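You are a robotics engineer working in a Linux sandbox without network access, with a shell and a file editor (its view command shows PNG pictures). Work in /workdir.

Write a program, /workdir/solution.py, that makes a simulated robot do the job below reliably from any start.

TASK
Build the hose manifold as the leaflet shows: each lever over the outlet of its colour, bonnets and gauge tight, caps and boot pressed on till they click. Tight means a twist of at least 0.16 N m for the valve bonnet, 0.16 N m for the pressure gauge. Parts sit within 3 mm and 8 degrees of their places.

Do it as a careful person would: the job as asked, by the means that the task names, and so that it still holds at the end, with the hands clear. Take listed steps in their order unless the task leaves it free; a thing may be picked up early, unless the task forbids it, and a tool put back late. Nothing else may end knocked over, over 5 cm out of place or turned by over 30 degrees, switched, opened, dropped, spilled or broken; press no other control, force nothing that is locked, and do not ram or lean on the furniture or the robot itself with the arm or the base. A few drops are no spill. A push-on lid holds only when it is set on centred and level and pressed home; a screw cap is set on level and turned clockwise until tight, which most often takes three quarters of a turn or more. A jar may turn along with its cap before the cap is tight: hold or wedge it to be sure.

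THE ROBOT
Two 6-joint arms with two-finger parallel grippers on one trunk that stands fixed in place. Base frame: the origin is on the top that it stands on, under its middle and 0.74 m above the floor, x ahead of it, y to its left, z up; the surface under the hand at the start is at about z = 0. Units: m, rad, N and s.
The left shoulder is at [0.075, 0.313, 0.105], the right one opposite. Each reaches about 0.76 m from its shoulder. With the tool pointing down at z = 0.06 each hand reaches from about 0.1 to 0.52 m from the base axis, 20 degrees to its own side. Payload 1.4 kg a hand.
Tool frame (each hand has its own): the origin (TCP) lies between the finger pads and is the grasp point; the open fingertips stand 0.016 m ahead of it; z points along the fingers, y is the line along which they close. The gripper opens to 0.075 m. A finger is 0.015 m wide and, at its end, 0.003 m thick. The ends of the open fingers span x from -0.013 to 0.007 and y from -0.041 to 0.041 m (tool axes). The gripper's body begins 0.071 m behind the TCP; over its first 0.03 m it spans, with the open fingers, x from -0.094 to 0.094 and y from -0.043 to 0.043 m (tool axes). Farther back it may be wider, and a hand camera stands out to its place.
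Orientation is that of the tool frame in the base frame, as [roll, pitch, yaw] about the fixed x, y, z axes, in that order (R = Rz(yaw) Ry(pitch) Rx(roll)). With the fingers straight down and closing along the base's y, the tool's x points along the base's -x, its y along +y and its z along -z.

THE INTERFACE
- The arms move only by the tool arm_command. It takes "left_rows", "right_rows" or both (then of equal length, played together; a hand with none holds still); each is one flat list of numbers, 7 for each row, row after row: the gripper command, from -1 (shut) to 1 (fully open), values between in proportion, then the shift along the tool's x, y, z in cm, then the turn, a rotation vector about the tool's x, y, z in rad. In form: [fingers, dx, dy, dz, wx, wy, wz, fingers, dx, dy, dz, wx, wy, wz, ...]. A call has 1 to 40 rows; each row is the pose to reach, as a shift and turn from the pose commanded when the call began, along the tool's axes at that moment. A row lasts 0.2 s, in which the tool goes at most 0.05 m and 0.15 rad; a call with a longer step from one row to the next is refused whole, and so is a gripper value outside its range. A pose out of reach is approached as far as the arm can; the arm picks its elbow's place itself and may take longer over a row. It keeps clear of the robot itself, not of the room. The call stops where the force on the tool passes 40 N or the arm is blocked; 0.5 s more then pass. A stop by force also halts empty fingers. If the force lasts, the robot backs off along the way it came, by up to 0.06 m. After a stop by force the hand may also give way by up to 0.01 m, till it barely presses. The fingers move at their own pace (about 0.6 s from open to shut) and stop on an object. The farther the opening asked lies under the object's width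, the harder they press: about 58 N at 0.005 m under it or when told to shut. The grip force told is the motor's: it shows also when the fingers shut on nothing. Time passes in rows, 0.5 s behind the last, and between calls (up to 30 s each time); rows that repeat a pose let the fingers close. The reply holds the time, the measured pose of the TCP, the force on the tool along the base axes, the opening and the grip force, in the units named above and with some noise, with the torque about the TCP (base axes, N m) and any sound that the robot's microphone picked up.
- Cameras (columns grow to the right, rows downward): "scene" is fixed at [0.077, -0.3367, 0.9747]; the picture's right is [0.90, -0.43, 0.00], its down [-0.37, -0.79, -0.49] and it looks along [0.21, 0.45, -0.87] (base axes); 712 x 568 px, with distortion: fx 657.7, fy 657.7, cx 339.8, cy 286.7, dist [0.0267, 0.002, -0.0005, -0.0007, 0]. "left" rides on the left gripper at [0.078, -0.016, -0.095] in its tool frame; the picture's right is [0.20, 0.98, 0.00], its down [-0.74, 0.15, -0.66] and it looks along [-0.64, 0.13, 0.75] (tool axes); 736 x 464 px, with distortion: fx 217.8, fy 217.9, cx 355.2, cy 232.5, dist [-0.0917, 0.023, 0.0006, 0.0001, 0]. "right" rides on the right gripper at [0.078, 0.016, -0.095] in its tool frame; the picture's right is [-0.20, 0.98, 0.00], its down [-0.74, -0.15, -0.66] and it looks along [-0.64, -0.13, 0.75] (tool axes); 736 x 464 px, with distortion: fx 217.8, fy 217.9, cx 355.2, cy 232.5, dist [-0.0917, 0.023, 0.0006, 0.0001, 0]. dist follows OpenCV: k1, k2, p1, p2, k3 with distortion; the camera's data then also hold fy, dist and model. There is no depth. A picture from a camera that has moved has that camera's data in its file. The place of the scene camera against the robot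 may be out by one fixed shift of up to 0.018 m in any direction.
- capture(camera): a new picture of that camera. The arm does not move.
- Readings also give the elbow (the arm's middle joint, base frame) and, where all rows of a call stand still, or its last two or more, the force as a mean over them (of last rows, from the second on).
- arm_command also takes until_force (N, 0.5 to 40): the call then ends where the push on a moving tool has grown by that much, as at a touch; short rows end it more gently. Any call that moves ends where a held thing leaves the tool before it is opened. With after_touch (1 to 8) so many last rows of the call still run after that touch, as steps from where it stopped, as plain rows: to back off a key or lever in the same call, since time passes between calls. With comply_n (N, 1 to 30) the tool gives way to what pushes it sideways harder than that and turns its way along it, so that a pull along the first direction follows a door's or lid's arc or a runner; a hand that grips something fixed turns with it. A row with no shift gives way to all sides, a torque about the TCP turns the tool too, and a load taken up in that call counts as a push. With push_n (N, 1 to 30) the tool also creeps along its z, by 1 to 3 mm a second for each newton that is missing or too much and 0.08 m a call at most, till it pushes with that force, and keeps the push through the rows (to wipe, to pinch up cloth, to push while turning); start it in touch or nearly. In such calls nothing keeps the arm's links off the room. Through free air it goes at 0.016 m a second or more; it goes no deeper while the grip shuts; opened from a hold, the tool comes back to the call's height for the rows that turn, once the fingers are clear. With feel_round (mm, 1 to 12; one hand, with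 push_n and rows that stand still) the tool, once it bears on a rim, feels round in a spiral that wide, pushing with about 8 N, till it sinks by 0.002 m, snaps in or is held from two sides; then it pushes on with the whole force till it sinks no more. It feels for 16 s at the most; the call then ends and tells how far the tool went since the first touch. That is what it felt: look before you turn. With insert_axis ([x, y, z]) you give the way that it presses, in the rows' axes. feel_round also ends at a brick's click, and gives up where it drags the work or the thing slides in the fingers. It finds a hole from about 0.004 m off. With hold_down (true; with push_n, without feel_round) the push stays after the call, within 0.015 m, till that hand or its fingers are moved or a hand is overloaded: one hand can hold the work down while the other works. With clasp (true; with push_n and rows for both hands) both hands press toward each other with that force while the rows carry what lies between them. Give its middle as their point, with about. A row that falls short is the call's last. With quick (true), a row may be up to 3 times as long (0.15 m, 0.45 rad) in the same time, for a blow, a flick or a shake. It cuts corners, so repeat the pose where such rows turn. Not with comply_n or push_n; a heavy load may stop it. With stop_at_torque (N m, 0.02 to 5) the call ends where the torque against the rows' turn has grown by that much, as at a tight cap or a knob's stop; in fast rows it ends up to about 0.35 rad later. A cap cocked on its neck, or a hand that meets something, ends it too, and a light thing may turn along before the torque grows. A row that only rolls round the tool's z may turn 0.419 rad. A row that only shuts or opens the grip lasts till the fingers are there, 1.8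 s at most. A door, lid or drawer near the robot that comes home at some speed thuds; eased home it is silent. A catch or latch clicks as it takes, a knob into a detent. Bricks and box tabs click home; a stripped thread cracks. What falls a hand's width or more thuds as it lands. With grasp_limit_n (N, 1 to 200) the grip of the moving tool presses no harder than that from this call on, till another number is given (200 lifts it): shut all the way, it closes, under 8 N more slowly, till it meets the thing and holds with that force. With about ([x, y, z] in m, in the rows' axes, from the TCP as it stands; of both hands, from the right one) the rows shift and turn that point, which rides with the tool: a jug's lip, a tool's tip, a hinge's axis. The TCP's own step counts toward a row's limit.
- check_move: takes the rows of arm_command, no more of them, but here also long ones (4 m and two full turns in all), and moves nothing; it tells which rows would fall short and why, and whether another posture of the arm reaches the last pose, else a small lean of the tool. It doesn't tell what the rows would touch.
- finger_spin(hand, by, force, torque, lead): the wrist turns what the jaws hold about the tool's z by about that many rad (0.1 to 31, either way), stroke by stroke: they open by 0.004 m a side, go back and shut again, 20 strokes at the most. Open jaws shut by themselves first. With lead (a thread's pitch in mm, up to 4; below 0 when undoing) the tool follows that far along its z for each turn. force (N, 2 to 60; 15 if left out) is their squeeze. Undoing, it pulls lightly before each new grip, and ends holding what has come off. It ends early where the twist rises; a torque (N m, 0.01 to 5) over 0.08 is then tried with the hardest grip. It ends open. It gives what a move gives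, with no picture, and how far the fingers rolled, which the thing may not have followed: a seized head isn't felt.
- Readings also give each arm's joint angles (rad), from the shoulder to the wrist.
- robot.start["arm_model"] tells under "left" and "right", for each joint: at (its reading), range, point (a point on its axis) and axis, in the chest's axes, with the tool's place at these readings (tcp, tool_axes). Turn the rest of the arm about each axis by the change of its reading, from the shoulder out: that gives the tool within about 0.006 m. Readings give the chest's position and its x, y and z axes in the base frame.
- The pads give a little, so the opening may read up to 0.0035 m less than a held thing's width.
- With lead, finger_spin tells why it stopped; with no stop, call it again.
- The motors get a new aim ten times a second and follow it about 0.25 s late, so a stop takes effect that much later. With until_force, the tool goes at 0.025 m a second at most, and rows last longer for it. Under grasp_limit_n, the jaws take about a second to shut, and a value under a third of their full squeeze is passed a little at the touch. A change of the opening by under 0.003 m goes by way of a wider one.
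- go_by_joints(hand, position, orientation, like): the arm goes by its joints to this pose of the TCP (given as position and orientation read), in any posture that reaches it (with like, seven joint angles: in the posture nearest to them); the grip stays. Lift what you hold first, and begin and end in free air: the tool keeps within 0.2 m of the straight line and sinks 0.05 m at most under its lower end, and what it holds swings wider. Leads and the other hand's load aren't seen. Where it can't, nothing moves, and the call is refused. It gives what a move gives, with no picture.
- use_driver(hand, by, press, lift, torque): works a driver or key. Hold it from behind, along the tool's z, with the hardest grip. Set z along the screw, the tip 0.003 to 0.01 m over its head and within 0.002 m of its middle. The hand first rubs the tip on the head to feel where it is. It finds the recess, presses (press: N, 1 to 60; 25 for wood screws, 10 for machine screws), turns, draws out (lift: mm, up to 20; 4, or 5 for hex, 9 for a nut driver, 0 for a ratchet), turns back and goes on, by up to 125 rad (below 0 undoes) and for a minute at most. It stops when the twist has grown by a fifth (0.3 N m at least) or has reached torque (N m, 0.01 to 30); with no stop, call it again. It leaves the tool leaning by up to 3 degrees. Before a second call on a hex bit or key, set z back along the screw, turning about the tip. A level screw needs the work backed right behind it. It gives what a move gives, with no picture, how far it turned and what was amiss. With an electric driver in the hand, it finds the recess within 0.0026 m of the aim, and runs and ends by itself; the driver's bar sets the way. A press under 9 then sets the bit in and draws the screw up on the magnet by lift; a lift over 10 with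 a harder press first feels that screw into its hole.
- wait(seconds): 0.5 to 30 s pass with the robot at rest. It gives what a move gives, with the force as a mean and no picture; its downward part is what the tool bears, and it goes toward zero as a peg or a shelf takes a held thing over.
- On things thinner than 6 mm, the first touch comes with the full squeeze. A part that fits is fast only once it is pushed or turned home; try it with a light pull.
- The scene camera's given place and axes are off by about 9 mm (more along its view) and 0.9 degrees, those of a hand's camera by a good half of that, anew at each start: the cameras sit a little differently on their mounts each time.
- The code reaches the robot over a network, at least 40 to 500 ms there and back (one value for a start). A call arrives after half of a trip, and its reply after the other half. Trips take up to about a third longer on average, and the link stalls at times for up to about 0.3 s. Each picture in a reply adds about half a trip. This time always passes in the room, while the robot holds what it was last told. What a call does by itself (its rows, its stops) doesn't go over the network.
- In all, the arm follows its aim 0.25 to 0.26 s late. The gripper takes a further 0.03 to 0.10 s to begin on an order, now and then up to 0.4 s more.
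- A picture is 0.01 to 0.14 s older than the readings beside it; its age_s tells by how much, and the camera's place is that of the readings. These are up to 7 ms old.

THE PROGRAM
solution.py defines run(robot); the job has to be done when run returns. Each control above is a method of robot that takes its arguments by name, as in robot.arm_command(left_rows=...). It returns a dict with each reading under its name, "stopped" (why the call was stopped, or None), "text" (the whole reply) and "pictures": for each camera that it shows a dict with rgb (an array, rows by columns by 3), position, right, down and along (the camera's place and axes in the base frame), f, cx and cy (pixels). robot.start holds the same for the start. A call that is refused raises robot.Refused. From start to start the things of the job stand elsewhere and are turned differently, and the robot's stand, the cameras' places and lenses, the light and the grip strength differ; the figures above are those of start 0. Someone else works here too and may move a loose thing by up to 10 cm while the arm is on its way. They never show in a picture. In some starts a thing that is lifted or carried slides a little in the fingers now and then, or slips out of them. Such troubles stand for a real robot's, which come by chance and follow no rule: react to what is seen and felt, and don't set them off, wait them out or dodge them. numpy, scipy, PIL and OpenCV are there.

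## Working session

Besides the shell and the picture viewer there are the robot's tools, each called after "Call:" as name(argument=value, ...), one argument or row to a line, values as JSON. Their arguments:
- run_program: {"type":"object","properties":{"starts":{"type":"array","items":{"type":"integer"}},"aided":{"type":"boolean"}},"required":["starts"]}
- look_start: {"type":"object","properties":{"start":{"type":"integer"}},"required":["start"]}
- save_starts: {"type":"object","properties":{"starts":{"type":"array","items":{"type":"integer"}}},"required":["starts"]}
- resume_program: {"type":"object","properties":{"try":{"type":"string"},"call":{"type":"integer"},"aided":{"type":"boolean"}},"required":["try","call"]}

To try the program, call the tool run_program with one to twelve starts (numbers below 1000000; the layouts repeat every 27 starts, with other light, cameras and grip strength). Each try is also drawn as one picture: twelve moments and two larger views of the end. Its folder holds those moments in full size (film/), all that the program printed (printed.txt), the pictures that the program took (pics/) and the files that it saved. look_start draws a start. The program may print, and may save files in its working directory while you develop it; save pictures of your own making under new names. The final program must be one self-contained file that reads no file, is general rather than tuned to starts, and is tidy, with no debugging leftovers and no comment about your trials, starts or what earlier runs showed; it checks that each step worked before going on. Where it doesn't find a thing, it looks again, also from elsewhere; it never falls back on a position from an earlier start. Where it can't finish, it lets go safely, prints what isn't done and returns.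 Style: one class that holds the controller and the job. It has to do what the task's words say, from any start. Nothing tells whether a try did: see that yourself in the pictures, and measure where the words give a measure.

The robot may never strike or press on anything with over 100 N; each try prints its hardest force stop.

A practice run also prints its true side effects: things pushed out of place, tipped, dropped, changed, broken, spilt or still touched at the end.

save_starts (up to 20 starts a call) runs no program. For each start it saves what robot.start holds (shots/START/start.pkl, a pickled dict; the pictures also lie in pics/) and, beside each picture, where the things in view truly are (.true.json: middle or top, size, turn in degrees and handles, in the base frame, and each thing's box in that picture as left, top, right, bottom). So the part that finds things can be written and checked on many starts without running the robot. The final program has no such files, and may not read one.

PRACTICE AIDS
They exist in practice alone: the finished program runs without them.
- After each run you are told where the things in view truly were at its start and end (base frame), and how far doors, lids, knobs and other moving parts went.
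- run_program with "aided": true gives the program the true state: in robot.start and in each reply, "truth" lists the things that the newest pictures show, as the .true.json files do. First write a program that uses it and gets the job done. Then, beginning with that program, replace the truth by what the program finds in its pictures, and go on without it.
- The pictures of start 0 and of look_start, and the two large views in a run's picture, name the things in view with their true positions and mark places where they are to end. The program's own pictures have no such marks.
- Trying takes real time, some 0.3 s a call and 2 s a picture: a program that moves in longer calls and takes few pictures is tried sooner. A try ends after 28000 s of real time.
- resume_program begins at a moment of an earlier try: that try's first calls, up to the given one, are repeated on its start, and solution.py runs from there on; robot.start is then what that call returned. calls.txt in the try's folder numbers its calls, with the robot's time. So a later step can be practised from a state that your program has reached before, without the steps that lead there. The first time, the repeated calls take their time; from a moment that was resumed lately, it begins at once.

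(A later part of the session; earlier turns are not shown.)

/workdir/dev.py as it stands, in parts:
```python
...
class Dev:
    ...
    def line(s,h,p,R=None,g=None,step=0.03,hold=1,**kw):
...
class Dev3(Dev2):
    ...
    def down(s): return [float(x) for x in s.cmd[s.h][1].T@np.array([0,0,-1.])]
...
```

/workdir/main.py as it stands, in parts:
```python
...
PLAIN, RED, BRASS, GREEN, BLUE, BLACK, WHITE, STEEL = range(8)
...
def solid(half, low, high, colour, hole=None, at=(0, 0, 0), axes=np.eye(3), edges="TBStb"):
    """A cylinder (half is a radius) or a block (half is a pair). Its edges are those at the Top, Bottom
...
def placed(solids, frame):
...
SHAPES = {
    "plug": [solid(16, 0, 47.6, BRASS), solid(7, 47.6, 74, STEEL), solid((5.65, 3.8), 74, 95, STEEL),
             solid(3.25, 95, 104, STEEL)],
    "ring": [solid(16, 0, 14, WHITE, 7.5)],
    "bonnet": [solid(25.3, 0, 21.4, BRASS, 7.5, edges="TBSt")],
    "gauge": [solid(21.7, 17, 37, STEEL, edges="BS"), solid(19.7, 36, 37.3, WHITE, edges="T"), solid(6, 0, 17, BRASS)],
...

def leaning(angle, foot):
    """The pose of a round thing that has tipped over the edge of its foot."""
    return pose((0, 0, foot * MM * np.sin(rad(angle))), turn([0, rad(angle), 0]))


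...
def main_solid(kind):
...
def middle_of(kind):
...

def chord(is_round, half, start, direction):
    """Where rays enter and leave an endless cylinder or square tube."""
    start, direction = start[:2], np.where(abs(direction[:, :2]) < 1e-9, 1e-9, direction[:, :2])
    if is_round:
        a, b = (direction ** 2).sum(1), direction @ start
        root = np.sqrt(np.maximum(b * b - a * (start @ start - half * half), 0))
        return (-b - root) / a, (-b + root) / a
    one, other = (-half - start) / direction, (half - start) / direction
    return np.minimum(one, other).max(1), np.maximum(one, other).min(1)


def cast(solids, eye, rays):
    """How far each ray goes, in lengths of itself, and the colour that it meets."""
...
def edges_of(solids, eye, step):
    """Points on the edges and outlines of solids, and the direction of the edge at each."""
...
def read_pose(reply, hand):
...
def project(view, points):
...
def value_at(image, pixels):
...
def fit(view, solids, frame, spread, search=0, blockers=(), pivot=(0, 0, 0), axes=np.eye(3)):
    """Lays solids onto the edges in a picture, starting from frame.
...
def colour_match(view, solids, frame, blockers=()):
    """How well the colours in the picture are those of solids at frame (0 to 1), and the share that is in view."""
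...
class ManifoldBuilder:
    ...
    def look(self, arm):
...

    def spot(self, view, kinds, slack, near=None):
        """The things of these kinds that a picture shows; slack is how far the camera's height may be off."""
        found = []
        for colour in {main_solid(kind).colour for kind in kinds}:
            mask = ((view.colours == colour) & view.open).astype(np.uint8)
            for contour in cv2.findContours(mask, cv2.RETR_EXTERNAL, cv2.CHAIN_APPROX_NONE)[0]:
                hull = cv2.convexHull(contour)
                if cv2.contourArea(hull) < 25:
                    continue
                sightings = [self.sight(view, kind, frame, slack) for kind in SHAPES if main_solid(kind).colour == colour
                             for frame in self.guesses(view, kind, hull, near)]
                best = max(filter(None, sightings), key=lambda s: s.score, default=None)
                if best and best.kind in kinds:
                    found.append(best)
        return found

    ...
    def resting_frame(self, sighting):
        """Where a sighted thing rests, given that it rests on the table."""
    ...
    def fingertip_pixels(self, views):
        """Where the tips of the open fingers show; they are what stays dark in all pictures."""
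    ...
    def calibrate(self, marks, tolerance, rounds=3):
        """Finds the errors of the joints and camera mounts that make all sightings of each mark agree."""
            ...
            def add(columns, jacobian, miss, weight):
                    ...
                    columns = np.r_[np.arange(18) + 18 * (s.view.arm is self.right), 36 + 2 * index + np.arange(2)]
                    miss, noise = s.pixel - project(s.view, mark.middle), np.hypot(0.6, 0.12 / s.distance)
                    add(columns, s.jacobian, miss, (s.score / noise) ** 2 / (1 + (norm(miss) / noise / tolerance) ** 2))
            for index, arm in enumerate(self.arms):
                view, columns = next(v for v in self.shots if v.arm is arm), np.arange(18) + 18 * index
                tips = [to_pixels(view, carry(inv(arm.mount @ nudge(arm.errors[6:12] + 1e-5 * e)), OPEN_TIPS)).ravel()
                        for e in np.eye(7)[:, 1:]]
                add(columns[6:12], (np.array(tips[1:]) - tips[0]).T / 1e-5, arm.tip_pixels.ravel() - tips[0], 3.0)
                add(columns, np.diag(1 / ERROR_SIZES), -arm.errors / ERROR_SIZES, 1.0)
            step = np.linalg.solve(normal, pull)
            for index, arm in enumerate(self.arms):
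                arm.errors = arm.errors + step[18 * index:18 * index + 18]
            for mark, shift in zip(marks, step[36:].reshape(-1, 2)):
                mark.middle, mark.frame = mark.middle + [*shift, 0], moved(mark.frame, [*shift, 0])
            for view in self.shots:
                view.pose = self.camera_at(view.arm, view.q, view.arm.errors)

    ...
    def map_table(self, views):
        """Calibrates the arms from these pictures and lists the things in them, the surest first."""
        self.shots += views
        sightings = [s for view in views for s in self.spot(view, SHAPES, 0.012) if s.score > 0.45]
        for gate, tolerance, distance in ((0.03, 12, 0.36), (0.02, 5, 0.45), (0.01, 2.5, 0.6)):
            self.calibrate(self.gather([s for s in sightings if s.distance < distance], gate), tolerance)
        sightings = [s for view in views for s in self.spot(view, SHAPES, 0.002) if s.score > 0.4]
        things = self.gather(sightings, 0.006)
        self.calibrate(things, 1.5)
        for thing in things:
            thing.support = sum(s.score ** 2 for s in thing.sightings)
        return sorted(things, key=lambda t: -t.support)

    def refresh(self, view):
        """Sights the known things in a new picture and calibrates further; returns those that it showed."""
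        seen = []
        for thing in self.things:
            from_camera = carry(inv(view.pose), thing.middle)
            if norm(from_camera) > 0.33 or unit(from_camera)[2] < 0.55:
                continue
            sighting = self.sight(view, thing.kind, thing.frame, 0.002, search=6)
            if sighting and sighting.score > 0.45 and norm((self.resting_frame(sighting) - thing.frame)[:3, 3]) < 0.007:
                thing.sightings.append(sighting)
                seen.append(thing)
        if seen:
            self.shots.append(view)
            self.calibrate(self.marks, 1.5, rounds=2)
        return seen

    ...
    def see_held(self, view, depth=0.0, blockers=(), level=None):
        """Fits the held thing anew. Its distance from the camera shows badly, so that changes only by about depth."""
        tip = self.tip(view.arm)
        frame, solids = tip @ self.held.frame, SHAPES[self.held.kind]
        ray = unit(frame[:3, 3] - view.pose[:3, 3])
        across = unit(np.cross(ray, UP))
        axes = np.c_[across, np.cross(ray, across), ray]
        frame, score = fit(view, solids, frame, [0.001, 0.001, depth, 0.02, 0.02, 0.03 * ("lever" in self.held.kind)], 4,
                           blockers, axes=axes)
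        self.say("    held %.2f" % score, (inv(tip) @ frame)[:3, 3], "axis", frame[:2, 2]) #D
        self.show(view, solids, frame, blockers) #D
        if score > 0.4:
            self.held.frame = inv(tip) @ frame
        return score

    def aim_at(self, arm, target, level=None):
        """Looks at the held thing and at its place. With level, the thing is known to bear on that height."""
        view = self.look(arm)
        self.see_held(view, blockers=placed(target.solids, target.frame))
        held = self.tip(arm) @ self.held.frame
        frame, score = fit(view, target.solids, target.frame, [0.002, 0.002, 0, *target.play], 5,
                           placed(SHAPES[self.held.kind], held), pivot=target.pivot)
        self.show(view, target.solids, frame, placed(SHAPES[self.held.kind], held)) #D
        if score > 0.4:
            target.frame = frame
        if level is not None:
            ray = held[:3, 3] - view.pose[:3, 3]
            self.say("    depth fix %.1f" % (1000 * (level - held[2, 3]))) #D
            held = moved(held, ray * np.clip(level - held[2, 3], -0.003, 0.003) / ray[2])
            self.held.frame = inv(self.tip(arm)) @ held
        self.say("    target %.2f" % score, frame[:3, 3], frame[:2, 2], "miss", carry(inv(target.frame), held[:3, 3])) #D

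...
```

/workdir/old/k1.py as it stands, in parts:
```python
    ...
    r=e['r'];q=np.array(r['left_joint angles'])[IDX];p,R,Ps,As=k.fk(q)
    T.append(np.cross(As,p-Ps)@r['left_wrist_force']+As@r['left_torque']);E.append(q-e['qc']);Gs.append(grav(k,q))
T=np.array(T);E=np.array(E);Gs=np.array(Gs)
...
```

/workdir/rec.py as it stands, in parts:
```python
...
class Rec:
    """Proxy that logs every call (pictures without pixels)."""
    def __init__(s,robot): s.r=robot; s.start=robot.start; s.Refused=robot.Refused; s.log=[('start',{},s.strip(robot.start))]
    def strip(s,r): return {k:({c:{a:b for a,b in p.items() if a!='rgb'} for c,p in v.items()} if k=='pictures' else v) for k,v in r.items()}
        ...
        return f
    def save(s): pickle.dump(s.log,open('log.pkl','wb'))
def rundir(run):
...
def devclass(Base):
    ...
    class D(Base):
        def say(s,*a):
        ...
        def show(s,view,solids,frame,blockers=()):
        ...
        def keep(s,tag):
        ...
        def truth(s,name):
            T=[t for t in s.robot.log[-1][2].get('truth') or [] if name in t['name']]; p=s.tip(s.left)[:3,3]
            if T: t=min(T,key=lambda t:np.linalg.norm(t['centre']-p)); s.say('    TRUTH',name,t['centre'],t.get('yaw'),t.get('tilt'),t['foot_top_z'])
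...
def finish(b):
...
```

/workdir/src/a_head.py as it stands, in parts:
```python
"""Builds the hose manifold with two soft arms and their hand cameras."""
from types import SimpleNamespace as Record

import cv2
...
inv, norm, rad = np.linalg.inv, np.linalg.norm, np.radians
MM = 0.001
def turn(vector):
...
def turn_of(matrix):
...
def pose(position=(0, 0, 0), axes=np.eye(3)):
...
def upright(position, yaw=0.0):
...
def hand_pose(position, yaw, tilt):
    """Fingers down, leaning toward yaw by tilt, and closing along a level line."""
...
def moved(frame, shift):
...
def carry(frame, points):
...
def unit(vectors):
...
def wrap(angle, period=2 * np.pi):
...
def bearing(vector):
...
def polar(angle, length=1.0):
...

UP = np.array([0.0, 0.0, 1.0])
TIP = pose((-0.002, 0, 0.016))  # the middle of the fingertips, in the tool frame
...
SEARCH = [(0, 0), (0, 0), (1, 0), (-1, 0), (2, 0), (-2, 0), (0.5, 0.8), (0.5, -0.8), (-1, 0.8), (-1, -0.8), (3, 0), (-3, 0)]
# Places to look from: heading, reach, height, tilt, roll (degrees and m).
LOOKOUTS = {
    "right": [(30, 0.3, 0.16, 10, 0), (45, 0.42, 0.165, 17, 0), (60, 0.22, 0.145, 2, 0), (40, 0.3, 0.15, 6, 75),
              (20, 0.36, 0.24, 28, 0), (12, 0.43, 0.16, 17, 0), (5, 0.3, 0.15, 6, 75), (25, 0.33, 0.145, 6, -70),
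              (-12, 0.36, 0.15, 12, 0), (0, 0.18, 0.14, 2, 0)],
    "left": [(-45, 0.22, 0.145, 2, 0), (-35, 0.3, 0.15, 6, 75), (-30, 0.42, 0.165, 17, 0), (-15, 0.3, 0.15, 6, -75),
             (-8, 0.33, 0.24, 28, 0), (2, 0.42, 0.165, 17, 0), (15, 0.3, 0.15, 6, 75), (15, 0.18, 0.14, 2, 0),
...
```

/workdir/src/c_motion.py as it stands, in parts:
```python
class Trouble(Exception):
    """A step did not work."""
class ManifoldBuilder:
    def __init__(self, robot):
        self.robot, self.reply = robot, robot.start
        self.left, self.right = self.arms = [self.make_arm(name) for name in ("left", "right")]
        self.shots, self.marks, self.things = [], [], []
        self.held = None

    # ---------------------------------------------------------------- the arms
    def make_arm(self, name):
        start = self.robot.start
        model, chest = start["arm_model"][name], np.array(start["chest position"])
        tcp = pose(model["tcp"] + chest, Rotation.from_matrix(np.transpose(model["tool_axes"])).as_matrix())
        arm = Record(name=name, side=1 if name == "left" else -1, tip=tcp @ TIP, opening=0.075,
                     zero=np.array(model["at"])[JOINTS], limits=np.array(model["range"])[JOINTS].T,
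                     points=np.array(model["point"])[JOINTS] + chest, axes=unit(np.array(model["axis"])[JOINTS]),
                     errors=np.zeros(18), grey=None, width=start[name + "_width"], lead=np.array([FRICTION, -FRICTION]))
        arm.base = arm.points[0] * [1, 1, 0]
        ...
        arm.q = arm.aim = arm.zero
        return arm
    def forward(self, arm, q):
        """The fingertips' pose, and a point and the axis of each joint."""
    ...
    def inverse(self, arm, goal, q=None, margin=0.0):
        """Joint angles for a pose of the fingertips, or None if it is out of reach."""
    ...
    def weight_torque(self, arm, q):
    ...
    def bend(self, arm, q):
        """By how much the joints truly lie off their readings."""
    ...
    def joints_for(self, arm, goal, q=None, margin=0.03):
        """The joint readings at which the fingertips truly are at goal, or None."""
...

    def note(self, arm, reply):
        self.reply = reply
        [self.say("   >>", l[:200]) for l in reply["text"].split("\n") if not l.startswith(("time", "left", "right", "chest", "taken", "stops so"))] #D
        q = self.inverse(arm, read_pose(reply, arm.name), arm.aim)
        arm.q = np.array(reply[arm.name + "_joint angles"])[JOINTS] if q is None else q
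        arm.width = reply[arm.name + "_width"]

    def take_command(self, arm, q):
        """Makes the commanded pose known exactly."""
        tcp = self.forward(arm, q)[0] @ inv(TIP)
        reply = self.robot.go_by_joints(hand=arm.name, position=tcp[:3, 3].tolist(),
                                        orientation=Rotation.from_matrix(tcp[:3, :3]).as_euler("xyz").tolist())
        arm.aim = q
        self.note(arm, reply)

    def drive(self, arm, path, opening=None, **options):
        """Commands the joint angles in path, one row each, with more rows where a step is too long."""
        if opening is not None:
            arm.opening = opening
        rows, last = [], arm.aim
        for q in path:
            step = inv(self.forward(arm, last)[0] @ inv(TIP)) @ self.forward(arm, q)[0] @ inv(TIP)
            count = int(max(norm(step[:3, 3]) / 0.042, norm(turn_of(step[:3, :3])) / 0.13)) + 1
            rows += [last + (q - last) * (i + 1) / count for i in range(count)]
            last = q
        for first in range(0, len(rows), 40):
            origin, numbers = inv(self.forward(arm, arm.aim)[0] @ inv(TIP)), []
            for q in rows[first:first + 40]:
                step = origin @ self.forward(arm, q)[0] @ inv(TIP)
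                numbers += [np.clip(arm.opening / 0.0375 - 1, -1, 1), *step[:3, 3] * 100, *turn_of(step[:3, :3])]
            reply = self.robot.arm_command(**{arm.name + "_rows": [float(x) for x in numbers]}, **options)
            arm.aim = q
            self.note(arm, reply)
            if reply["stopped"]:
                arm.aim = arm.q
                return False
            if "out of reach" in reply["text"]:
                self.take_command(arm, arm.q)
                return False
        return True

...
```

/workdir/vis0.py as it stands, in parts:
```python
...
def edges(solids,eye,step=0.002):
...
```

View /workdir/v/a.png

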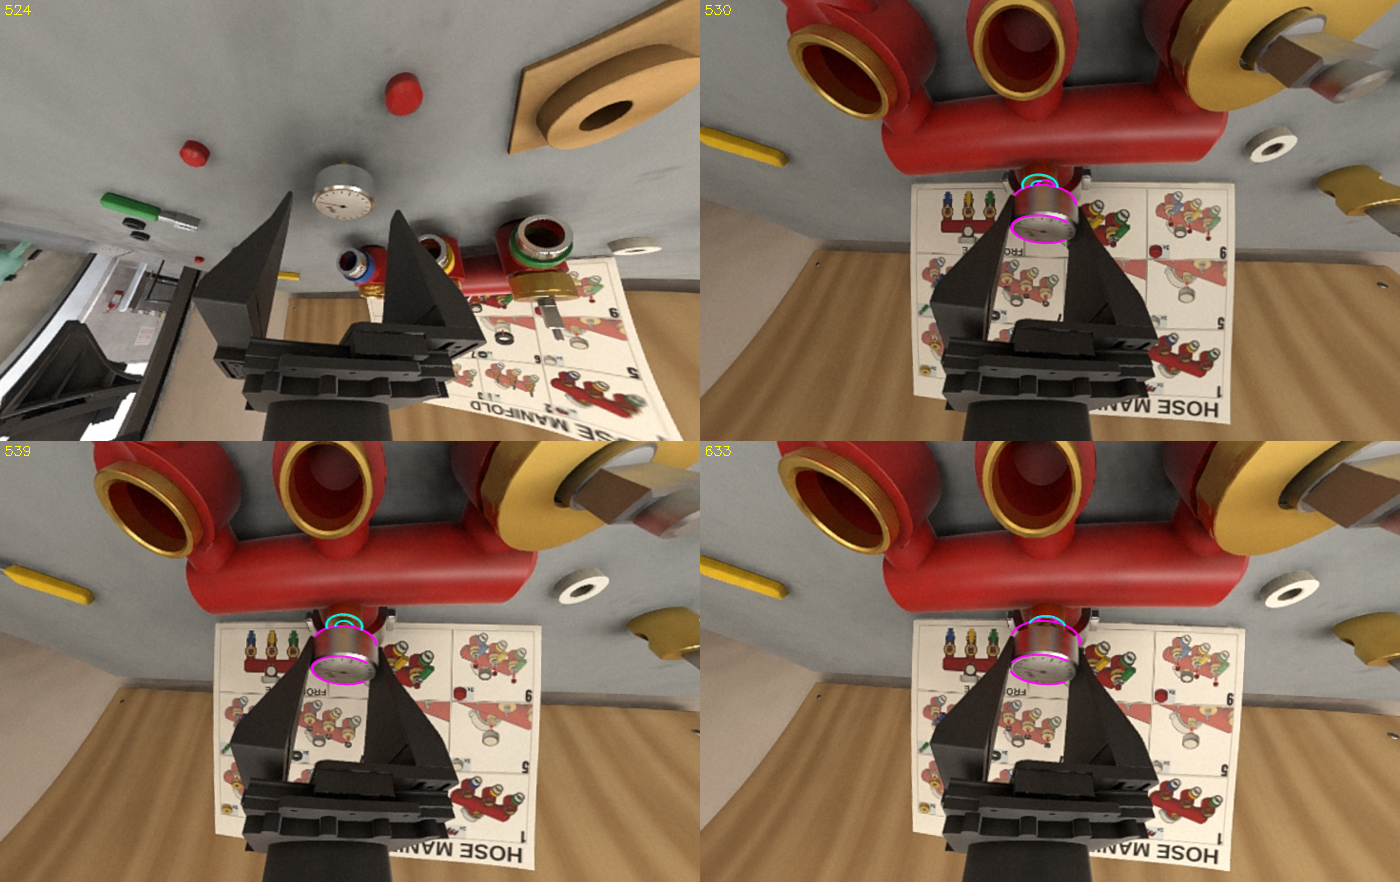

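```bash
cd /workdir && python3 - <<'E'
import re
p='src/a_head.py'; s=open(p).read()
s=s.replace('from types import SimpleNamespace as Record\n','from itertools import combinations, permutations, product\nfrom types import SimpleNamespace as Record\n')
i=s.index('UP = np.array'); j=s.index('# Places to look from')
s=s[:i]+'''def without(items, item):
    return [other for other in items if other is not item]


UP = np.array([0.0, 0.0, 1.0])
TIP = pose((-0.002, 0, 0.016))  # the middle of the fingertips, in the tool frame
JOINTS = [0, 1, 3, 4, 5, 6]
STIFFNESS = np.array([80, 80, 80, 10, 10, 10.0])
FRICTION = np.array([8, 7.5, 19, 11, 11, 13]) * 1e-3  # rad by which a joint trails its command
LOAD_FRICTION = np.array([0, 1.4, 0, 0, 0, 0]) * 1e-3  # and by how much more for each N m that it bears
ELBOW_STRAIGHT = 0.24
ERROR_SIZES = np.repeat([0.05, 0.005, 0.01, 0.003], [6, 3, 3, 6])  # joint offsets, camera shift and turn, sag per N m
# Corners of a finger in mm from the middle of the fingertips; y counts outward from its pad.
FINGER = np.array([(9, 0, 0), (-7, 0, 0), (9, 3, 0), (-7, 3, 0), (0, 30, -56), (9, 0, -81), (0, 20, -81),
                   (-92, 0, -81), (-92, 10, -81)])
OPEN_TIPS = np.array([(9.3, -38.9, 0), (9.3, 38.9, 0)]) * MM
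WIDEST = 0.075
TRAVEL_HEIGHT = 0.145  # above everything on the table
SWING_REACH = 0.44  # short of the leaflet
PITCH = 0.0926  # from valve to valve
PORT = np.array([0.084, 0, 0])  # from the middle valve


def part(width, grip, mass, home, edges, turns=0, clicks=False):
    return Record(width=width * MM, grip=grip * MM, mass=mass, home=home * MM, edges=np.array(edges) * MM,
                  turns=turns, clicks=clicks)


# Width across the grip; height of the fingertips over the part's foot (0: they feel for the table); mass;
# height of its foot when it is home; heights at which its foot must pass an edge on the way there.
PARTS = {
    "plug": part(14, 62, 0.3, 16, [72]),
    "ring": part(32, 0, 0.02, 64, [111, 90]),
    "bonnet": part(51, 10, 0.28, 62.5, [93, 72], turns=3),
    "gauge": part(43, 23, 0.1, 70.5, [79.4], turns=4),
    "boot": part(54, 9, 0.02, 90.5, [106], clicks=True),
    "collar": part(27, 0, 0.01, 84, [111, 90]),
    "cap": part(19, 0, 0.0, 107, [120], clicks=True),
    **{colour + " lever": part(21.6, 0, 0.07, 93, [120, 111]) for colour in ("green", "yellow", "blue")},
}
# Where to try a part that meets an edge: mm ahead and to the left.
SEARCH = [(0, 0), (0, 0), (1, 0), (-1, 0), (2, 0), (-2, 0), (0.5, 0.8), (0.5, -0.8), (-1, 0.8), (-1, -0.8), (3, 0), (-3, 0)]
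'''+s[j:]
open(p,'w').write(s)

p='src/b_shapes.py'; s=open(p).read()
s=s.replace('''

def leaning(angle, foot):''','''# The plug with a round head, while it isn't known which way its flats lie.
ANY_PLUG = [*SHAPES["plug"][:2], solid(6, 74, 95, STEEL, edges=""), SHAPES["plug"][3]]
BODY = [solid((33, 126), 0, 60, RED, at=(62, 0, 0)), solid((30, 44), 0, 82, STEEL, at=(106, 0, 0)),
        *(solid((53, 26), 0, 58, RED, at=(-22, side * PITCH / MM, 0)) for side in (1, 0, -1))]
ROBOT = [solid(55, 0, 1000, BLACK), *(solid((60, 100), 0, 12, BLACK, at=(60, y, 0)) for y in (300, -300)),
         *(solid(50, 0, 140, BLACK, at=(60, y, 0)) for y in (300, -300))]


def leaning(angle, foot):''')
s=s.replace('''def chord(is_round''','''def clearance(solids, points):
    """How far each point stays off the solids, which count as reaching down to the table."""
    least = np.full(len(points), 1.0)
    for s in solids:
        local = (points - s.frame[:3, 3]) @ s.frame[:3, :3]
        beside = norm(local[:, :2], axis=1) - s.half if s.round else (abs(local[:, :2]) - s.half).max(1)
        below = s.low - local[:, 2] if s.frame[2, 2] < 0.95 else -1
        least = np.minimum(least, np.maximum(np.maximum(beside, below), local[:, 2] - s.high))
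    return least


def hand_points():
    """Points all over one finger, and over the gripper's body and camera."""
    lines = np.vstack([np.linspace(*ends, 12) for ends in combinations(FINGER, 2)])
    finger = lines[np.unique(np.round(lines / 8), axis=0, return_index=True)[1]]
    body = list(product(range(-92, 97, 17), range(-44, 45, 22), [-87]))
    camera = unit(np.array(list(product((-1, 0, 1), repeat=3)), float)) * [20, 36, 20] + [80, 0, -111]
    return finger * MM, np.vstack([body, camera]) * MM


FINGER_POINTS, PALM_POINTS = hand_points()


def chord(is_round''')
open(p,'w').write(s)

p='src/c_motion.py'; s=open(p).read()
s=s.replace('''        self.shots, self.marks, self.things = [], [], []
        self.held = None
''','''        self.shots, self.marks, self.things = [], [], []  # pictures, all things ever seen, and those that lie about
        self.body, self.valves, self.port = None, [], None
''')
s=s.replace('''errors=np.zeros(18), grey=None, width=start[name + "_width"], lead=np.array([FRICTION, -FRICTION]))''','''errors=np.zeros(18), grey=None, width=start[name + "_width"], touches=[], held=None, parked=False)''')
s=s.replace('tip=tcp @ TIP, opening=0.075','tip=tcp @ TIP, opening=WIDEST')
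i=s.index('    def note(self'); 
s=s[:i]+'''    def note(self, arm, reply):
        self.reply = reply
        [self.say("   >>", l[:200]) for l in reply["text"].split("\\n") if not l.startswith(("time", "left", "right", "chest", "taken", "stops so"))] #D
        q = self.inverse(arm, read_pose(reply, arm.name), arm.aim)
        arm.q = np.array(reply[arm.name + "_joint angles"])[JOINTS] if q is None else q
        arm.width = reply[arm.name + "_width"]

    def take_command(self, arm, q):
        """Makes the commanded pose known exactly."""
        tcp = self.forward(arm, q)[0] @ inv(TIP)
        reply = self.robot.go_by_joints(hand=arm.name, position=tcp[:3, 3].tolist(),
                                        orientation=Rotation.from_matrix(tcp[:3, :3]).as_euler("xyz").tolist())
        arm.aim = q
        self.note(arm, reply)

    def drive(self, arm, path, opening=None, **options):
        """Commands the joint angles in path, one row each, with more rows where a step is too long."""
        if opening is not None:
            arm.opening = opening
        rows, last = [], arm.aim
        for q in np.clip(path, *(arm.limits + [[0.003], [-0.003]])):
            step = inv(self.forward(arm, last)[0] @ inv(TIP)) @ self.forward(arm, q)[0] @ inv(TIP)
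            count = int(max(norm(step[:3, 3]) / 0.042, norm(turn_of(step[:3, :3])) / 0.13)) + 1
            rows += [last + (q - last) * (i + 1) / count for i in range(count)]
            last = q
        for first in range(0, len(rows), 40):
            origin, numbers = inv(self.forward(arm, arm.aim)[0] @ inv(TIP)), []
            for q in rows[first:first + 40]:
                step = origin @ self.forward(arm, q)[0] @ inv(TIP)
                numbers += [np.clip(2 * arm.opening / WIDEST - 1, -1, 1), *step[:3, 3] * 100, *turn_of(step[:3, :3])]
            before = arm.q #D
            reply = self.robot.arm_command(**{arm.name + "_rows": [float(x) for x in numbers]}, **options)
            arm.aim = arm.q if reply["stopped"] else q
            self.note(arm, reply)
            self.robot.lags.append((arm.side, arm.held and arm.held.kind, before, q, arm.q, rows[-4:], self.weight_torque(arm, arm.q), self.jacobian(arm, arm.q)[2])) #D
            if reply["stopped"]:
                arm.aim = arm.q
            elif "out of reach" in reply["text"]:
                self.take_command(arm, arm.q)
            if arm.held and ("left the tool" in reply["text"] or arm.width < arm.held.width - 0.005):
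                kind, arm.held = arm.held.kind, None
                raise Trouble(f"the {kind} slipped out of the fingers")
            if arm.aim is not q:
                return False
        return True

    def lead_for(self, arm, change, q=None):
        """How far the command must be ahead for the joints to move by change against friction and the held load."""
        q = arm.q if q is None else q
        friction = FRICTION + LOAD_FRICTION * abs(self.weight_torque(arm, q))
        load = PARTS[arm.held.kind].mass * 9.81 * self.jacobian(arm, q)[2] / STIFFNESS if arm.held else 0
        return load + np.clip(change / 0.002, -1, 1) * friction

    def follow(self, arm, path, opening=None, rest=1, **options):
        """Moves the joints along path, allowing for their friction."""
        before = [arm.q, *path]
        aims = [q + self.lead_for(arm, q - before[max(i - 1, 0)], q) for i, q in enumerate(path)]
        return self.drive(arm, aims + aims[-1:] * rest, opening, **options)

    def joint_path(self, arm, poses):
        """Joint angles for poses. Where one is out of reach, the hand leans outward till it isn't."""
        path = [arm.q]
        for goal in poses:
            across = polar(bearing(goal[:3, 3] - arm.base) - np.pi / 2)
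            leans = (pose(goal[:3, 3], turn(across * rad(lean)) @ goal[:3, :3]) for lean in range(0, 60, 2))
            solutions = (self.joints_for(arm, leaned, path[-1], margin=0.01) for leaned in leans)
            path.append(next((q for q in solutions if q is not None), None))
            if path[-1] is None:
                raise Trouble("a place is out of reach")
        return path[1:]

    def glide(self, arm, goal, step=0.015, **options):
        """Moves the fingertips in a straight line."""
        start = self.tip(arm)
        shift, twist = goal[:3, 3] - start[:3, 3], turn_of(goal[:3, :3] @ start[:3, :3].T)
        count = int(max(norm(shift) / step, norm(twist) / 0.1)) + 1
        poses = [pose(start[:3, 3] + shift * share, turn(twist * share) @ start[:3, :3])
                 for share in np.arange(1, count + 1) / count]
        return self.follow(arm, self.joint_path(arm, poses), **options)

    def swing(self, arm, start, goal):
        """Poses from start to goal that go round the arm's base."""
        first, last = (bearing(end[:3, 3] - arm.base) for end in (start, goal))
        one, other = inv(upright(arm.base, first)) @ start, inv(upright(arm.base, last)) @ goal
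        rolls = [wrap(bearing(end[:3, 1]) - np.pi / 2) for end in (one, other)]
        levels = [turn([0, 0, -roll]) @ end[:3, :3] for roll, end in zip(rolls, (one, other))]
        twist = turn_of(levels[1] @ levels[0].T)
        count = int(max((abs(last - first) * 0.5 + norm(other[:3, 3] - one[:3, 3])) / 0.035,
                        (abs(last - first) + abs(rolls[1] - rolls[0]) + norm(twist)) / 0.13)) + 1
        return [upright(arm.base, first + (last - first) * share) @ pose(
            one[:3, 3] + (other[:3, 3] - one[:3, 3]) * share,
            turn([0, 0, rolls[0] + (rolls[1] - rolls[0]) * share]) @ turn(twist * share) @ levels[0])
            for share in np.arange(1, count + 1) / count]

    def fly(self, arm, goal, opening=None):
        """Goes up, round the arm's base over everything, and down to goal."""
        other = without(self.arms, arm)[0]
        if arm.parked:
            self.park(other)
        arm.parked = False
        height, stops = TRAVEL_HEIGHT + (PARTS[arm.held.kind].grip if arm.held else 0), []
        for end in (self.tip(arm), goal):
            over, outward = moved(end, UP * max(height - end[2, 3], 0)), end[:3, 3] * [1, 1, 0] - arm.base
            stops.append([end, over, moved(over, unit(outward) * min(SWING_REACH - norm(outward), 0))])
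        nearby = norm((stops[0][0] - goal)[:2, 3]) < 0.06
        stops = stops[0][:3 - nearby] + stops[1][:3 - nearby][::-1]
        poses = [p for leg in zip(stops, stops[1:]) for p in self.swing(arm, *leg)]
        if not self.follow(arm, self.joint_path(arm, poses), opening, rest=2):
            raise Trouble("the arm was stopped on its way")

    def park(self, arm):
        if not arm.parked:
            heading = arm.side * rad(40)
            self.fly(arm, hand_pose(arm.base + polar(heading, 0.27) + UP * 0.17, heading, rad(14)))
            arm.parked = True

    def steer(self, arm, goal, tolerance, point=(0, 0, 0), height_tolerance=0.0015, tries=7):
        """Brings a point of the hand to goal with three joints, while friction holds the others still.

        Two wrist joints move it over the table, the shoulder moves it up and down. A joint sticks
        on a short step, so it is tapped along by pulses."""
        extra = np.zeros(6)
        for attempt in range(tries + 1):
            here = carry(self.tip(arm), point)
            miss = goal - here
            if attempt == tries or (norm(miss[:2]) < tolerance and abs(miss[2]) < height_tolerance):
                self.say("      steer", attempt, miss) #D
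                return
            jacobian, change = self.jacobian(arm, arm.q + arm.errors[:6], here)[:3], np.zeros(6)
            change[[1, 3, 4]] = np.linalg.lstsq(jacobian[:, [1, 3, 4]], miss, rcond=0.03)[0]
            if abs(change[1] * jacobian[2, 1]) < 0.8 * height_tolerance:
                change[[1, 3, 4]] = 0, *np.linalg.lstsq(jacobian[:2, 3:5], miss[:2], rcond=0.03)[0]
            change[3:5] *= abs(change[3:5]) * norm(jacobian[:2, 3:5], axis=0) > 0.6 * tolerance
            start, way, short = arm.q, np.sign(change), (abs(change) < 0.009) & (STIFFNESS < 20)
            extra *= extra * way > 0
            step = start + 0.9 * change + self.lead_for(arm, way) + extra
            self.drive(arm, [step + short * (1.3 * change + 0.7 * FRICTION * way),
                             np.where(short, start + change + self.lead_for(arm, 0 * way), step)])
            extra += way * 0.004 * ((arm.q - start) * way < 0.4 * abs(change))

    def dip(self, arm, depth, rows=2):
        """Lowers (or lifts) the hand by the shoulder alone, which hardly moves it sideways; returns how far it sank."""
        height, change = self.tip(arm)[2, 3], np.zeros(6)
        change[1] = -depth / self.jacobian(arm, arm.q)[2, 1]
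        lead = self.lead_for(arm, np.sign(change))
        self.drive(arm, [arm.q + lead + change * (row + 1) / rows for row in range(rows)])
        return height - self.tip(arm)[2, 3]

    def dip_drift(self, arm, depth):
        """Where the hand gets to by such a dip."""
        way = self.jacobian(arm, arm.q)[:3, 1]
        return -way / way[2] * depth

    def touch_down(self, arm):
        """Lowers the hand till it bears on something."""
        step = 0.02 * abs(self.jacobian(arm, arm.q)[2, 1])
        for _ in range(6):
            sunk = self.dip(arm, step, rows=3)
            self.say("      touch", step, sunk, self.tip(arm)[:3, 3]) #D
            if sunk < 0.4 * step:
                return self.rest(arm)
        raise Trouble("the hand found nothing to bear on")

    def press(self, arm, force, point=(0, 0, 0)):
        """Presses straight down with a point of the hand for a moment; tells whether something clicked."""
        start, load = arm.q, self.lead_for(arm, np.zeros(6))
        twist = self.jacobian(arm, start, carry(self.tip(arm), point))[2] * -force / STIFFNESS
        lead = self.lead_for(arm, np.clip(twist / 20, -0.001, 0.001))
        self.drive(arm, [start + lead + twist * share for share in (0.2, 0.4, 0.6, 0.8, 1, 1)])
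        clicked = "snap" in self.reply["text"]
        self.say("   press", force, self.tip(arm)[:3, 3], self.reply[arm.name + "_wrist_force"]) #D
        self.drive(arm, [start + load] * 2)
        return clicked or "snap" in self.reply["text"]

    def rest(self, arm, opening=None):
        """Takes all strain off the arm where it stands, and sets the jaws."""
        self.drive(arm, [arm.q + self.lead_for(arm, np.zeros(6))] * (1 if opening is None else 4), opening)
'''
open(p,'w').write(s)

p='src/d_see.py'; s=open(p).read()
s=s.replace('def spot(self, view, kinds, slack, near=None):\n        """The things of these kinds that a picture shows;','def spot(self, view, slack, near=None):\n        """The things that a picture shows;')
s=s.replace('for colour in {main_solid(kind).colour for kind in kinds}:','for colour in {main_solid(kind).colour for kind in SHAPES}:')
s=s.replace('if best and best.kind in kinds:','if best:')
s=s.replace('self.spot(view, SHAPES, ','self.spot(view, ')
s=s.replace('''                add(columns, np.diag(1 / ERROR_SIZES)''','''                for q in arm.touches:
                    tip = self.forward(arm, q + self.bend(arm, q))[0]
                    corner = min(carry(tip, FINGER[:2] * MM), key=lambda p: p[2])
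                    slope = self.jacobian(arm, q, corner)[2]
                    row = np.r_[slope, np.zeros(6), slope * self.weight_torque(arm, q)]
                    add(columns, row[None] / MM, -corner[2:] / MM, TOUCH_WEIGHT / (1 + (corner[2] / 0.004) ** 2))
                add(columns, np.diag(1 / ERROR_SIZES)''')
i=s.index('    def refresh(self')
s=s[:i]+'''    def update_map(self, view, near=None):
        """Enters what a new picture shows lying about; returns those things."""
        shown, eye, fixtures = [], view.pose[:3, 3], self.fixtures()
        for sighting in self.spot(view, 0.004, near):
            frame = self.resting_frame(sighting)
            middle = carry(frame, middle_of(sighting.kind))
            if sighting.score < 0.4 or sighting.kind in ("seat", "port") or self.is_mounted(sighting, middle, fixtures):
                continue
            same = [t for t in self.things if t.kind == sighting.kind and norm(t.middle - middle) < 0.02
                    and abs(t.frame[2, 2] - frame[2, 2]) < 0.1 and all(t is not other for other in shown)]
            thing = max(same, key=lambda t: t.support, default=None)
            if thing is None:
                thing = self.enter_thing(sighting.kind, frame, 0)
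            if all(sighting.distance / sighting.score < s.distance / s.score for s in thing.sightings):
                thing.frame = moved(frame, thing.middle - middle)
            thing.sightings.append(sighting)
            thing.support += sighting.score ** 2
            shown.append(thing)
        self.shots.append(view)
        for tolerance in (5, 1.5):
            self.calibrate(self.marks, tolerance, rounds=1)
        return shown

    def is_mounted(self, sighting, middle, fixtures):
        eye = sighting.view.pose[:3, 3]
        return cast(fixtures, eye, (middle - eye)[None])[0][0] < 1

    def enter_thing(self, kind, frame, support):
        thing = Record(kind=kind, frame=frame, middle=carry(frame, middle_of(kind)), sightings=[], support=support)
        self.things.append(thing)
        self.marks.append(thing)
        return thing
'''
s=s.replace("shown, eye, fixtures = [], view.pose[:3, 3], self.fixtures()","shown, fixtures = [], self.fixtures()")
open(p,'w').write(s)
s=open('src/a_head.py').read().replace("WIDEST = 0.075\n","WIDEST = 0.075\nTOUCH_WEIGHT = 0.0\n"); open('src/a_head.py','w').write(s)
E
cat > src/e_job.py <<'E'

    # ---------------------------------------------------------------- the survey

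    def tour(self, arm):
        """Pictures of the arm's side of the table."""
        views = []
        for heading, reach, height, tilt, roll in LOOKOUTS[arm.name]:
            goal = hand_pose(arm.base + polar(rad(heading), reach) + UP * height, rad(heading), rad(tilt))
            goal = goal @ upright((0, 0, 0), -rad(roll))
            if views:
                self.follow(arm, self.joint_path(arm, self.swing(arm, self.tip(arm), goal)))
            else:
                self.fly(arm, goal, WIDEST)
            views.append(self.look(arm))
        return views

    def survey(self):
        """Calibrates the arms, and finds the manifold and the parts."""
        for arm in self.arms:
            self.take_command(arm, arm.q)
        self.park(self.left)
        self.park(self.right)
        views = []
        for arm in (self.right, self.left):
            views += self.tour(arm)
            arm.tip_pixels = self.fingertip_pixels([view for view in views if view.arm is arm])
        self.marks = self.map_table(views)
        self.find_body(views)
        self.things = [t for t in self.marks if t.kind not in ("seat", "port") and t.support > 0.5
                       and clearance(self.fixtures(), t.middle[None])[0] > 0]
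        self.say("errors", *[a.errors[k:k + 6] for a in self.arms for k in (0, 6)]) #D
        self.say("body", self.body[:3, 3], np.degrees(bearing(self.body[:3, 0])), [v.name for v in self.valves]) #D
        self.say("things", " | ".join(k + " " + " ".join("%.1f%s" % (t.support, "L" * int(t.frame[2, 2] < .9)) for t in self.things if t.kind == k) for k in SHAPES)) #D

    def find_body(self, views):
        """Finds the manifold from its seats and port, and reads the colours of its outlets."""
        places = np.array([(0, PITCH, 0), (0, 0, 0), (0, -PITCH, 0), PORT])
        kinds = ("seat", "seat", "seat", "port")

        def matches(body):
            return [(place, t) for place, kind in zip(places, kinds) for t in self.marks
                    if t.kind == kind and norm((carry(body, place) - t.middle)[:2]) < 0.007]

        marks = [t for t in self.marks if t.kind in kinds]
        bodies = [upright(one.middle * [1, 1, 0], bearing(other.middle - one.middle) - bearing(places[j] - places[i]))
                  @ pose(-places[i]) for one, other in permutations(marks, 2) for i, j in permutations(range(4), 2)
                  if (one.kind, other.kind) == (kinds[i], kinds[j])]
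        found = max(map(matches, bodies), key=lambda pairs: sum(t.support ** 0.5 for _, t in pairs), default=[])
        if len(found) < 3:
            raise Trouble("the manifold is not in sight")
        model, seen = np.array([p for p, _ in found]), np.array([t.middle * [1, 1, 0] for _, t in found])
        one, other = model - model.mean(0), seen - seen.mean(0)
        self.body = upright(seen.mean(0), np.arctan2(np.cross(one, other)[:, 2].sum(), (one * other).sum())) @ pose(-model.mean(0))
        band = np.array([(x, 22 * np.sin(a), 30 + 22 * np.cos(a)) for x in (-49, -45, -41) for a in (-0.6, 0, 0.6)]) * MM
        names, votes = ("green", "yellow", "blue"), np.zeros((3, 3))
        for view, (index, place) in product(views, enumerate(places[:3])):
            points = carry(self.body, place + band)
            if unit(carry(inv(view.pose), points))[:, 2].min() > 0.55:
                pixels = project(view, points)
                colours = value_at(view.colours, pixels)[value_at(view.open, pixels)]
                votes[index] += [(colours == colour).sum() for colour in (GREEN, BRASS, BLUE)]
        self.say("votes", votes.tolist()) #D
        order = max(permutations(range(3)), key=lambda order: votes[range(3), order].sum())
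        *self.valves, self.port = (Record(name=name, frame=self.body @ pose(place), solids=SHAPES[kind], done=[])
                                   for name, place, kind in zip([*(names[i] for i in order), "port"], places, kinds))

    def fixtures(self):
        return placed(BODY, self.body) + [s for station in (*self.valves, self.port) for s in placed(station.solids, station.frame)]

    def obstacles(self, near, but=None):
        """The solids round a place."""
        solids = [s for thing in without(self.things, but) for s in placed(SHAPES[thing.kind], thing.frame)]
        return [s for s in solids + self.fixtures() + ROBOT if norm((s.frame[:3, 3] - near)[:2]) < 0.17 + np.max(s.half)]

    # ---------------------------------------------------------------- planning

    def room_for(self, arm, hand, opening, obstacles, rise=0.012):
        """How much room the hand has in a pose; below zero if it can't get there, or can't rise from there."""
        finger = FINGER_POINTS + [0, opening / 2, 0]
        local = np.vstack([finger, finger * [1, -1, 1], PALM_POINTS])
        points = carry(hand, local)
        room = min(clearance(obstacles, points).min(), points[local[:, 2] < -0.05, 2].min() + 0.004)
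        q = self.joints_for(arm, hand) if room > 0 else None
        return -1 if q is None or self.joints_for(arm, moved(hand, UP * rise), q) is None else room

    def opening_for(self, kind):
        return min(PARTS[kind].width + 0.022, WIDEST)

    def holding(self, in_hand, foot, heading):
        """The hand's pose that holds a thing upright with its foot there."""
        return upright(foot, heading) @ inv(in_hand)

    def mounting_heading(self, kind, in_hand, station):
        """Which way a part, held like this, should point as it is mounted; None if it can't be mounted so."""
        part, foot = PARTS[kind], station.frame[:3, 3]
        heading, offsets = bearing(self.left.base - foot), (0, 12, -12, 24, -24, 36, -36)
        if "lever" in kind:
            outlet = bearing(-self.body[:3, 0])
            heading, offsets = outlet, np.sign(wrap(heading - outlet)) * np.arange(0, 66, 8)
            offsets = offsets[abs(wrap(heading + rad(offsets) - bearing(self.left.base - foot))) < rad(62)]
        obstacles = [s for s in self.obstacles(foot) if norm((s.frame[:3, 3] - foot)[:2]) > 0.03]
        low = max(part.home, 0.075 - part.grip)
        for offset in offsets:
            hand = self.holding(in_hand, foot + UP * low, heading + rad(offset))
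            if self.room_for(self.left, hand, self.opening_for(kind), obstacles, part.edges[0] + 0.012 - low) > 0.008:
                return heading + rad(offset)
        return None

    def grasps(self, thing):
        """The ways of gripping a thing, the most upright first."""
        kind, lean, found = thing.kind, thing.frame[:3, 2], []
        for arm in self.arms:
            outward = bearing(thing.middle - arm.base)
            if norm((thing.middle - arm.base)[:2]) > 0.72 or arm.side * outward < rad(-80):
                continue
            if "lever" in kind:
                heading = bearing(thing.frame[:3, 0])
                ways = [(heading + np.pi, 0, 0)] + [(heading + flip + rad(skew), rad(skew), 0.055)
                                                   for flip in (0, np.pi) for skew in range(-48, 49, 12)]
            elif lean[2] < 0.95:
                ways = [(bearing(lean) + flip, 0, 0) for flip in (0, np.pi)]
            else:
                ways = [(outward + rad(offset), 0, 0) for offset in range(-105, 106, 15)]
            for (yaw, skew, along), tilt in product(ways, range(-44 if lean[2] < 0.95 else 8, 47, 3)):
                cost = abs(tilt - 10) + 0.12 * abs(np.degrees(wrap(yaw - outward))) + 0.4 * abs(np.degrees(skew))
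                found.append(Record(thing=thing, arm=arm, yaw=yaw, tilt=rad(tilt), skew=skew, along=along, cost=cost,
                                    opening=min(self.opening_for(kind) + 0.03 * abs(skew), WIDEST)))
        return sorted(found, key=lambda grasp: grasp.cost)

    def grasp_poses(self, grasp, frame):
        """The hand's pose for a grasp of a thing at frame, and that thing's pose in the shut hand."""
        kind, height = grasp.thing.kind, PARTS[grasp.thing.kind].grip
        point = carry(frame, (grasp.along, 0, height)) + UP * (height == 0) * 0.009 * abs(np.sin(grasp.tilt))
        hand = hand_pose(point, grasp.yaw, grasp.tilt)
        if "lever" in kind:
            heading = grasp.yaw + np.round((bearing(frame[:3, 0]) - grasp.yaw) / np.pi) * np.pi
            return hand, inv(hand) @ upright(point * [1, 1, 0], heading) @ pose((-grasp.along, 0, 0))
        across = unit(np.cross(-hand[:3, 1], frame[:3, 2]))
        return hand, inv(hand) @ pose(frame[:3, 3], np.c_[across, np.cross(frame[:3, 2], across), frame[:3, 2]])

    def plan(self, thing, station):
        """The best grasp from which a thing can be mounted, or else one from which it can be put down in a better place."""
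        obstacles, grasps = self.obstacles(thing.middle, but=thing), self.grasps(thing)
        for direct in (True, False):
            best, headings = None, {}
            for grasp in grasps:
                if best and grasp.cost > best.cost:
                    break
                hand, in_hand = self.grasp_poses(grasp, thing.frame)
                tilt = round(np.degrees(np.arctan2(-in_hand[0, 2], -in_hand[2, 2])))
                if abs(tilt) > 58 or direct and not (grasp.arm is self.left and not grasp.along and 0 <= tilt <= 30):
                    continue
                if direct and tilt not in headings:
                    headings[tilt] = self.mounting_heading(thing.kind, in_hand, station)
                if direct and headings[tilt] is None:
                    continue
                room = self.room_for(grasp.arm, hand, grasp.opening, obstacles)
                cost = grasp.cost + 2000 * max(0.012 - room, 0) + 100 * (not direct)
                if room > 0.002 and (best is None or cost < best.cost):
                    best = Record(**{**vars(grasp), "cost": cost, "room": room, "heading": headings.get(tilt)})
            if best:
                return best
        return None

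    def free_place(self, arm):
        """Where and which way to put the held thing down, so that the left hand can take it well."""
        kind, in_hand = arm.held.kind, arm.held.frame
        spots = np.array([(x, y, 0.005) for x in np.arange(0.14, 0.46, 0.02) for y in np.arange(-0.14, 0.64, 0.02)])
        free = clearance(self.obstacles(spots.mean(0), reach=1), spots)
        reach, own = (norm(spots - a.base, axis=1) for a in (self.left, arm))
        costs = 600 * np.maximum(0.075 - free, 0) + 60 * abs(reach - 0.32) + 150 * np.maximum(own - 0.38, 0)
        places = [(costs[i] + 0.1 * abs(offset), spots[i] * [1, 1, 0], bearing(self.left.base - spots[i]) + rad(offset))
                  for i in np.argsort(costs)[:40] for offset in range(-180, 180, 15)]
        for _, spot, heading in sorted(places, key=lambda place: place[0]):
            obstacles = self.obstacles(spot)
            outline_points = edges_of(placed(SHAPES[kind], upright(spot, heading)), spot + UP, 0.01)[0]
            if clearance(obstacles, outline_points).min() > 0.012 and self.room_for(
                    arm, self.holding(in_hand, spot, heading), self.opening_for(kind), obstacles) > 0.004:
                return spot, heading
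        raise Trouble(f"there is no room to put the {kind} down")

    # ---------------------------------------------------------------- taking and putting down

    def fetch(self, kind, station):
        """Gets a part into the left hand, held so that it can be mounted; returns which way it should point then."""
        searched = False
        for _ in range(8):
            wanted = 1 if station is self.port or "lever" in kind else sum(kind not in v.done for v in self.valves)
            things = sorted((t for t in self.things if t.kind == kind), key=lambda t: -t.support)[:wanted]
            grasp = min(filter(None, (self.plan(thing, station) for thing in things)), key=lambda g: g.cost, default=None)
            if grasp is None:
                if searched:
                    raise Trouble(f"no {kind} is within reach")
                self.search(kind)
                searched = True
            elif self.pick(grasp):
                if grasp.heading is not None:
                    return grasp.heading
                self.put_down(grasp.arm)
        raise Trouble(f"the {kind} could not be picked up")

    def search(self, kind):
        """Looks over the whole table again for the things of a kind."""
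        self.say("search", kind) #D
        self.things = [t for t in self.things if t.kind != kind]
        for arm in self.arms:
            for view in self.tour(arm):
                self.update_map(view)

    def pick(self, grasp):
        """Picks a thing up; False if it isn't where it was."""
        arm, thing, part = grasp.arm, grasp.thing, PARTS[grasp.thing.kind]
        self.say("pick", thing.kind, arm.name, thing.middle, "yaw %.0f tilt %.0f skew %.0f" % tuple(np.degrees([wrap(grasp.yaw - bearing(thing.middle - arm.base)), grasp.tilt, grasp.skew])), "room %.0f" % (1000 * grasp.room), "direct" if grasp.heading is not None else "relay") #D
        planned = thing.frame
        self.fly(arm, moved(self.grasp_poses(grasp, planned)[0], UP * 0.085), grasp.opening)
        if not self.sees(self.look(arm), thing):
            self.say("   not seen") #D
            self.things = without(self.things, thing)
            return False
        frame = self.resting_frame(thing.sightings[-1])
        self.say("   look1", (frame - planned)[:3, 3], "%.2f" % thing.sightings[-1].score) #D
        axis = 0 if "lever" in thing.kind else 2
        if norm((frame - planned)[:3, 3]) > 0.015 or frame[:3, axis] @ planned[:3, axis] < np.cos(rad(12)):
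            thing.frame, thing.middle = frame, carry(frame, middle_of(thing.kind))
            return False
        if "lever" in thing.kind:
            grasp.yaw += wrap(bearing(frame[:3, 0]) - bearing(planned[:3, 0]))
        self.glide(arm, moved(self.grasp_poses(grasp, frame)[0], UP * 0.014), rest=2)
        seen = self.sees(self.look(arm), thing) #D
        self.say("   look2", seen, (self.resting_frame(thing.sightings[-1]) - frame)[:3, 3], "%.2f" % thing.sightings[-1].score, "depth z %.1f" % (1000 * thing.sightings[-1].frame[2, 3])) #D
        frame = self.resting_frame(thing.sightings[-1])
        hand, in_hand = self.grasp_poses(grasp, frame)
        if part.grip:
            self.steer(arm, hand[:3, 3], 0.001, height_tolerance=0.0012)
        else:
            self.steer(arm, hand[:3, 3] - self.dip_drift(arm, 0.007), 0.001, height_tolerance=0.002)
            self.touch_down(arm)
            arm.touches.append(arm.q)
            self.say("   TOUCH %s %.1f" % (arm.name, 1000 * carry(self.tip(arm), FINGER[:2] * MM)[:, 2].min()), "r %.2f" % norm((hand[:3, 3] - arm.base)[:2])) #D
        in_hand = inv(self.tip(arm)) @ hand @ in_hand
        in_hand[1, 3] -= carry(in_hand, (grasp.along, 0, part.grip))[1]
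        self.things = without(self.things, thing)
        self.grip(arm, thing.kind, in_hand)
        self.glide(arm, moved(self.tip(arm), UP * 0.03), rest=2)
        self.see_held(self.look(arm), depth=0.001)
        return True

    def sees(self, view, thing):
        return any(shown is thing for shown in self.update_map(view, thing.middle))

    def grip(self, arm, kind, in_hand):
        self.rest(arm, 0)
        self.say("   width", arm.width, in_hand[:3, 3]) #D
        if not -0.005 < arm.width - PARTS[kind].width < 0.003:
            self.rest(arm, self.opening_for(kind))
            raise Trouble(f"the fingers did not get hold of the {kind}")
        arm.held = Record(kind=kind, frame=in_hand, width=arm.width)

    def let_go(self, arm, opening):
        arm.held = None
        self.rest(arm, opening)

    def put_down(self, arm):
        kind, (spot, heading) = arm.held.kind, self.free_place(arm)
        self.say("put down", kind, spot, np.degrees(wrap(heading - bearing(self.left.base - spot)))) #D
        self.fly(arm, self.holding(arm.held.frame, spot + UP * 0.03, heading))
        self.see_held(self.look(arm))
        self.glide(arm, self.holding(arm.held.frame, spot + UP * 0.008, heading), 0.008)
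        self.touch_down(arm)
        frame = self.tip(arm) @ arm.held.frame
        self.enter_thing(kind, upright(frame[:3, 3] * [1, 1, 0], bearing(frame[:3, 0])), 10)
        self.let_go(arm, self.opening_for(kind))
        self.glide(arm, moved(self.tip(arm), UP * 0.05))

    # ---------------------------------------------------------------- mounting

    def see_held(self, view, depth=0.0, blockers=()):
        """Fits the held thing anew. Its distance from the camera shows badly, so that changes only by about depth."""
        held, tip = view.arm.held, self.tip(view.arm)
        frame, solids = tip @ held.frame, ANY_PLUG if held.kind == "plug" else SHAPES[held.kind]
        ray = unit(frame[:3, 3] - view.pose[:3, 3])
        across = unit(np.cross(ray, UP))
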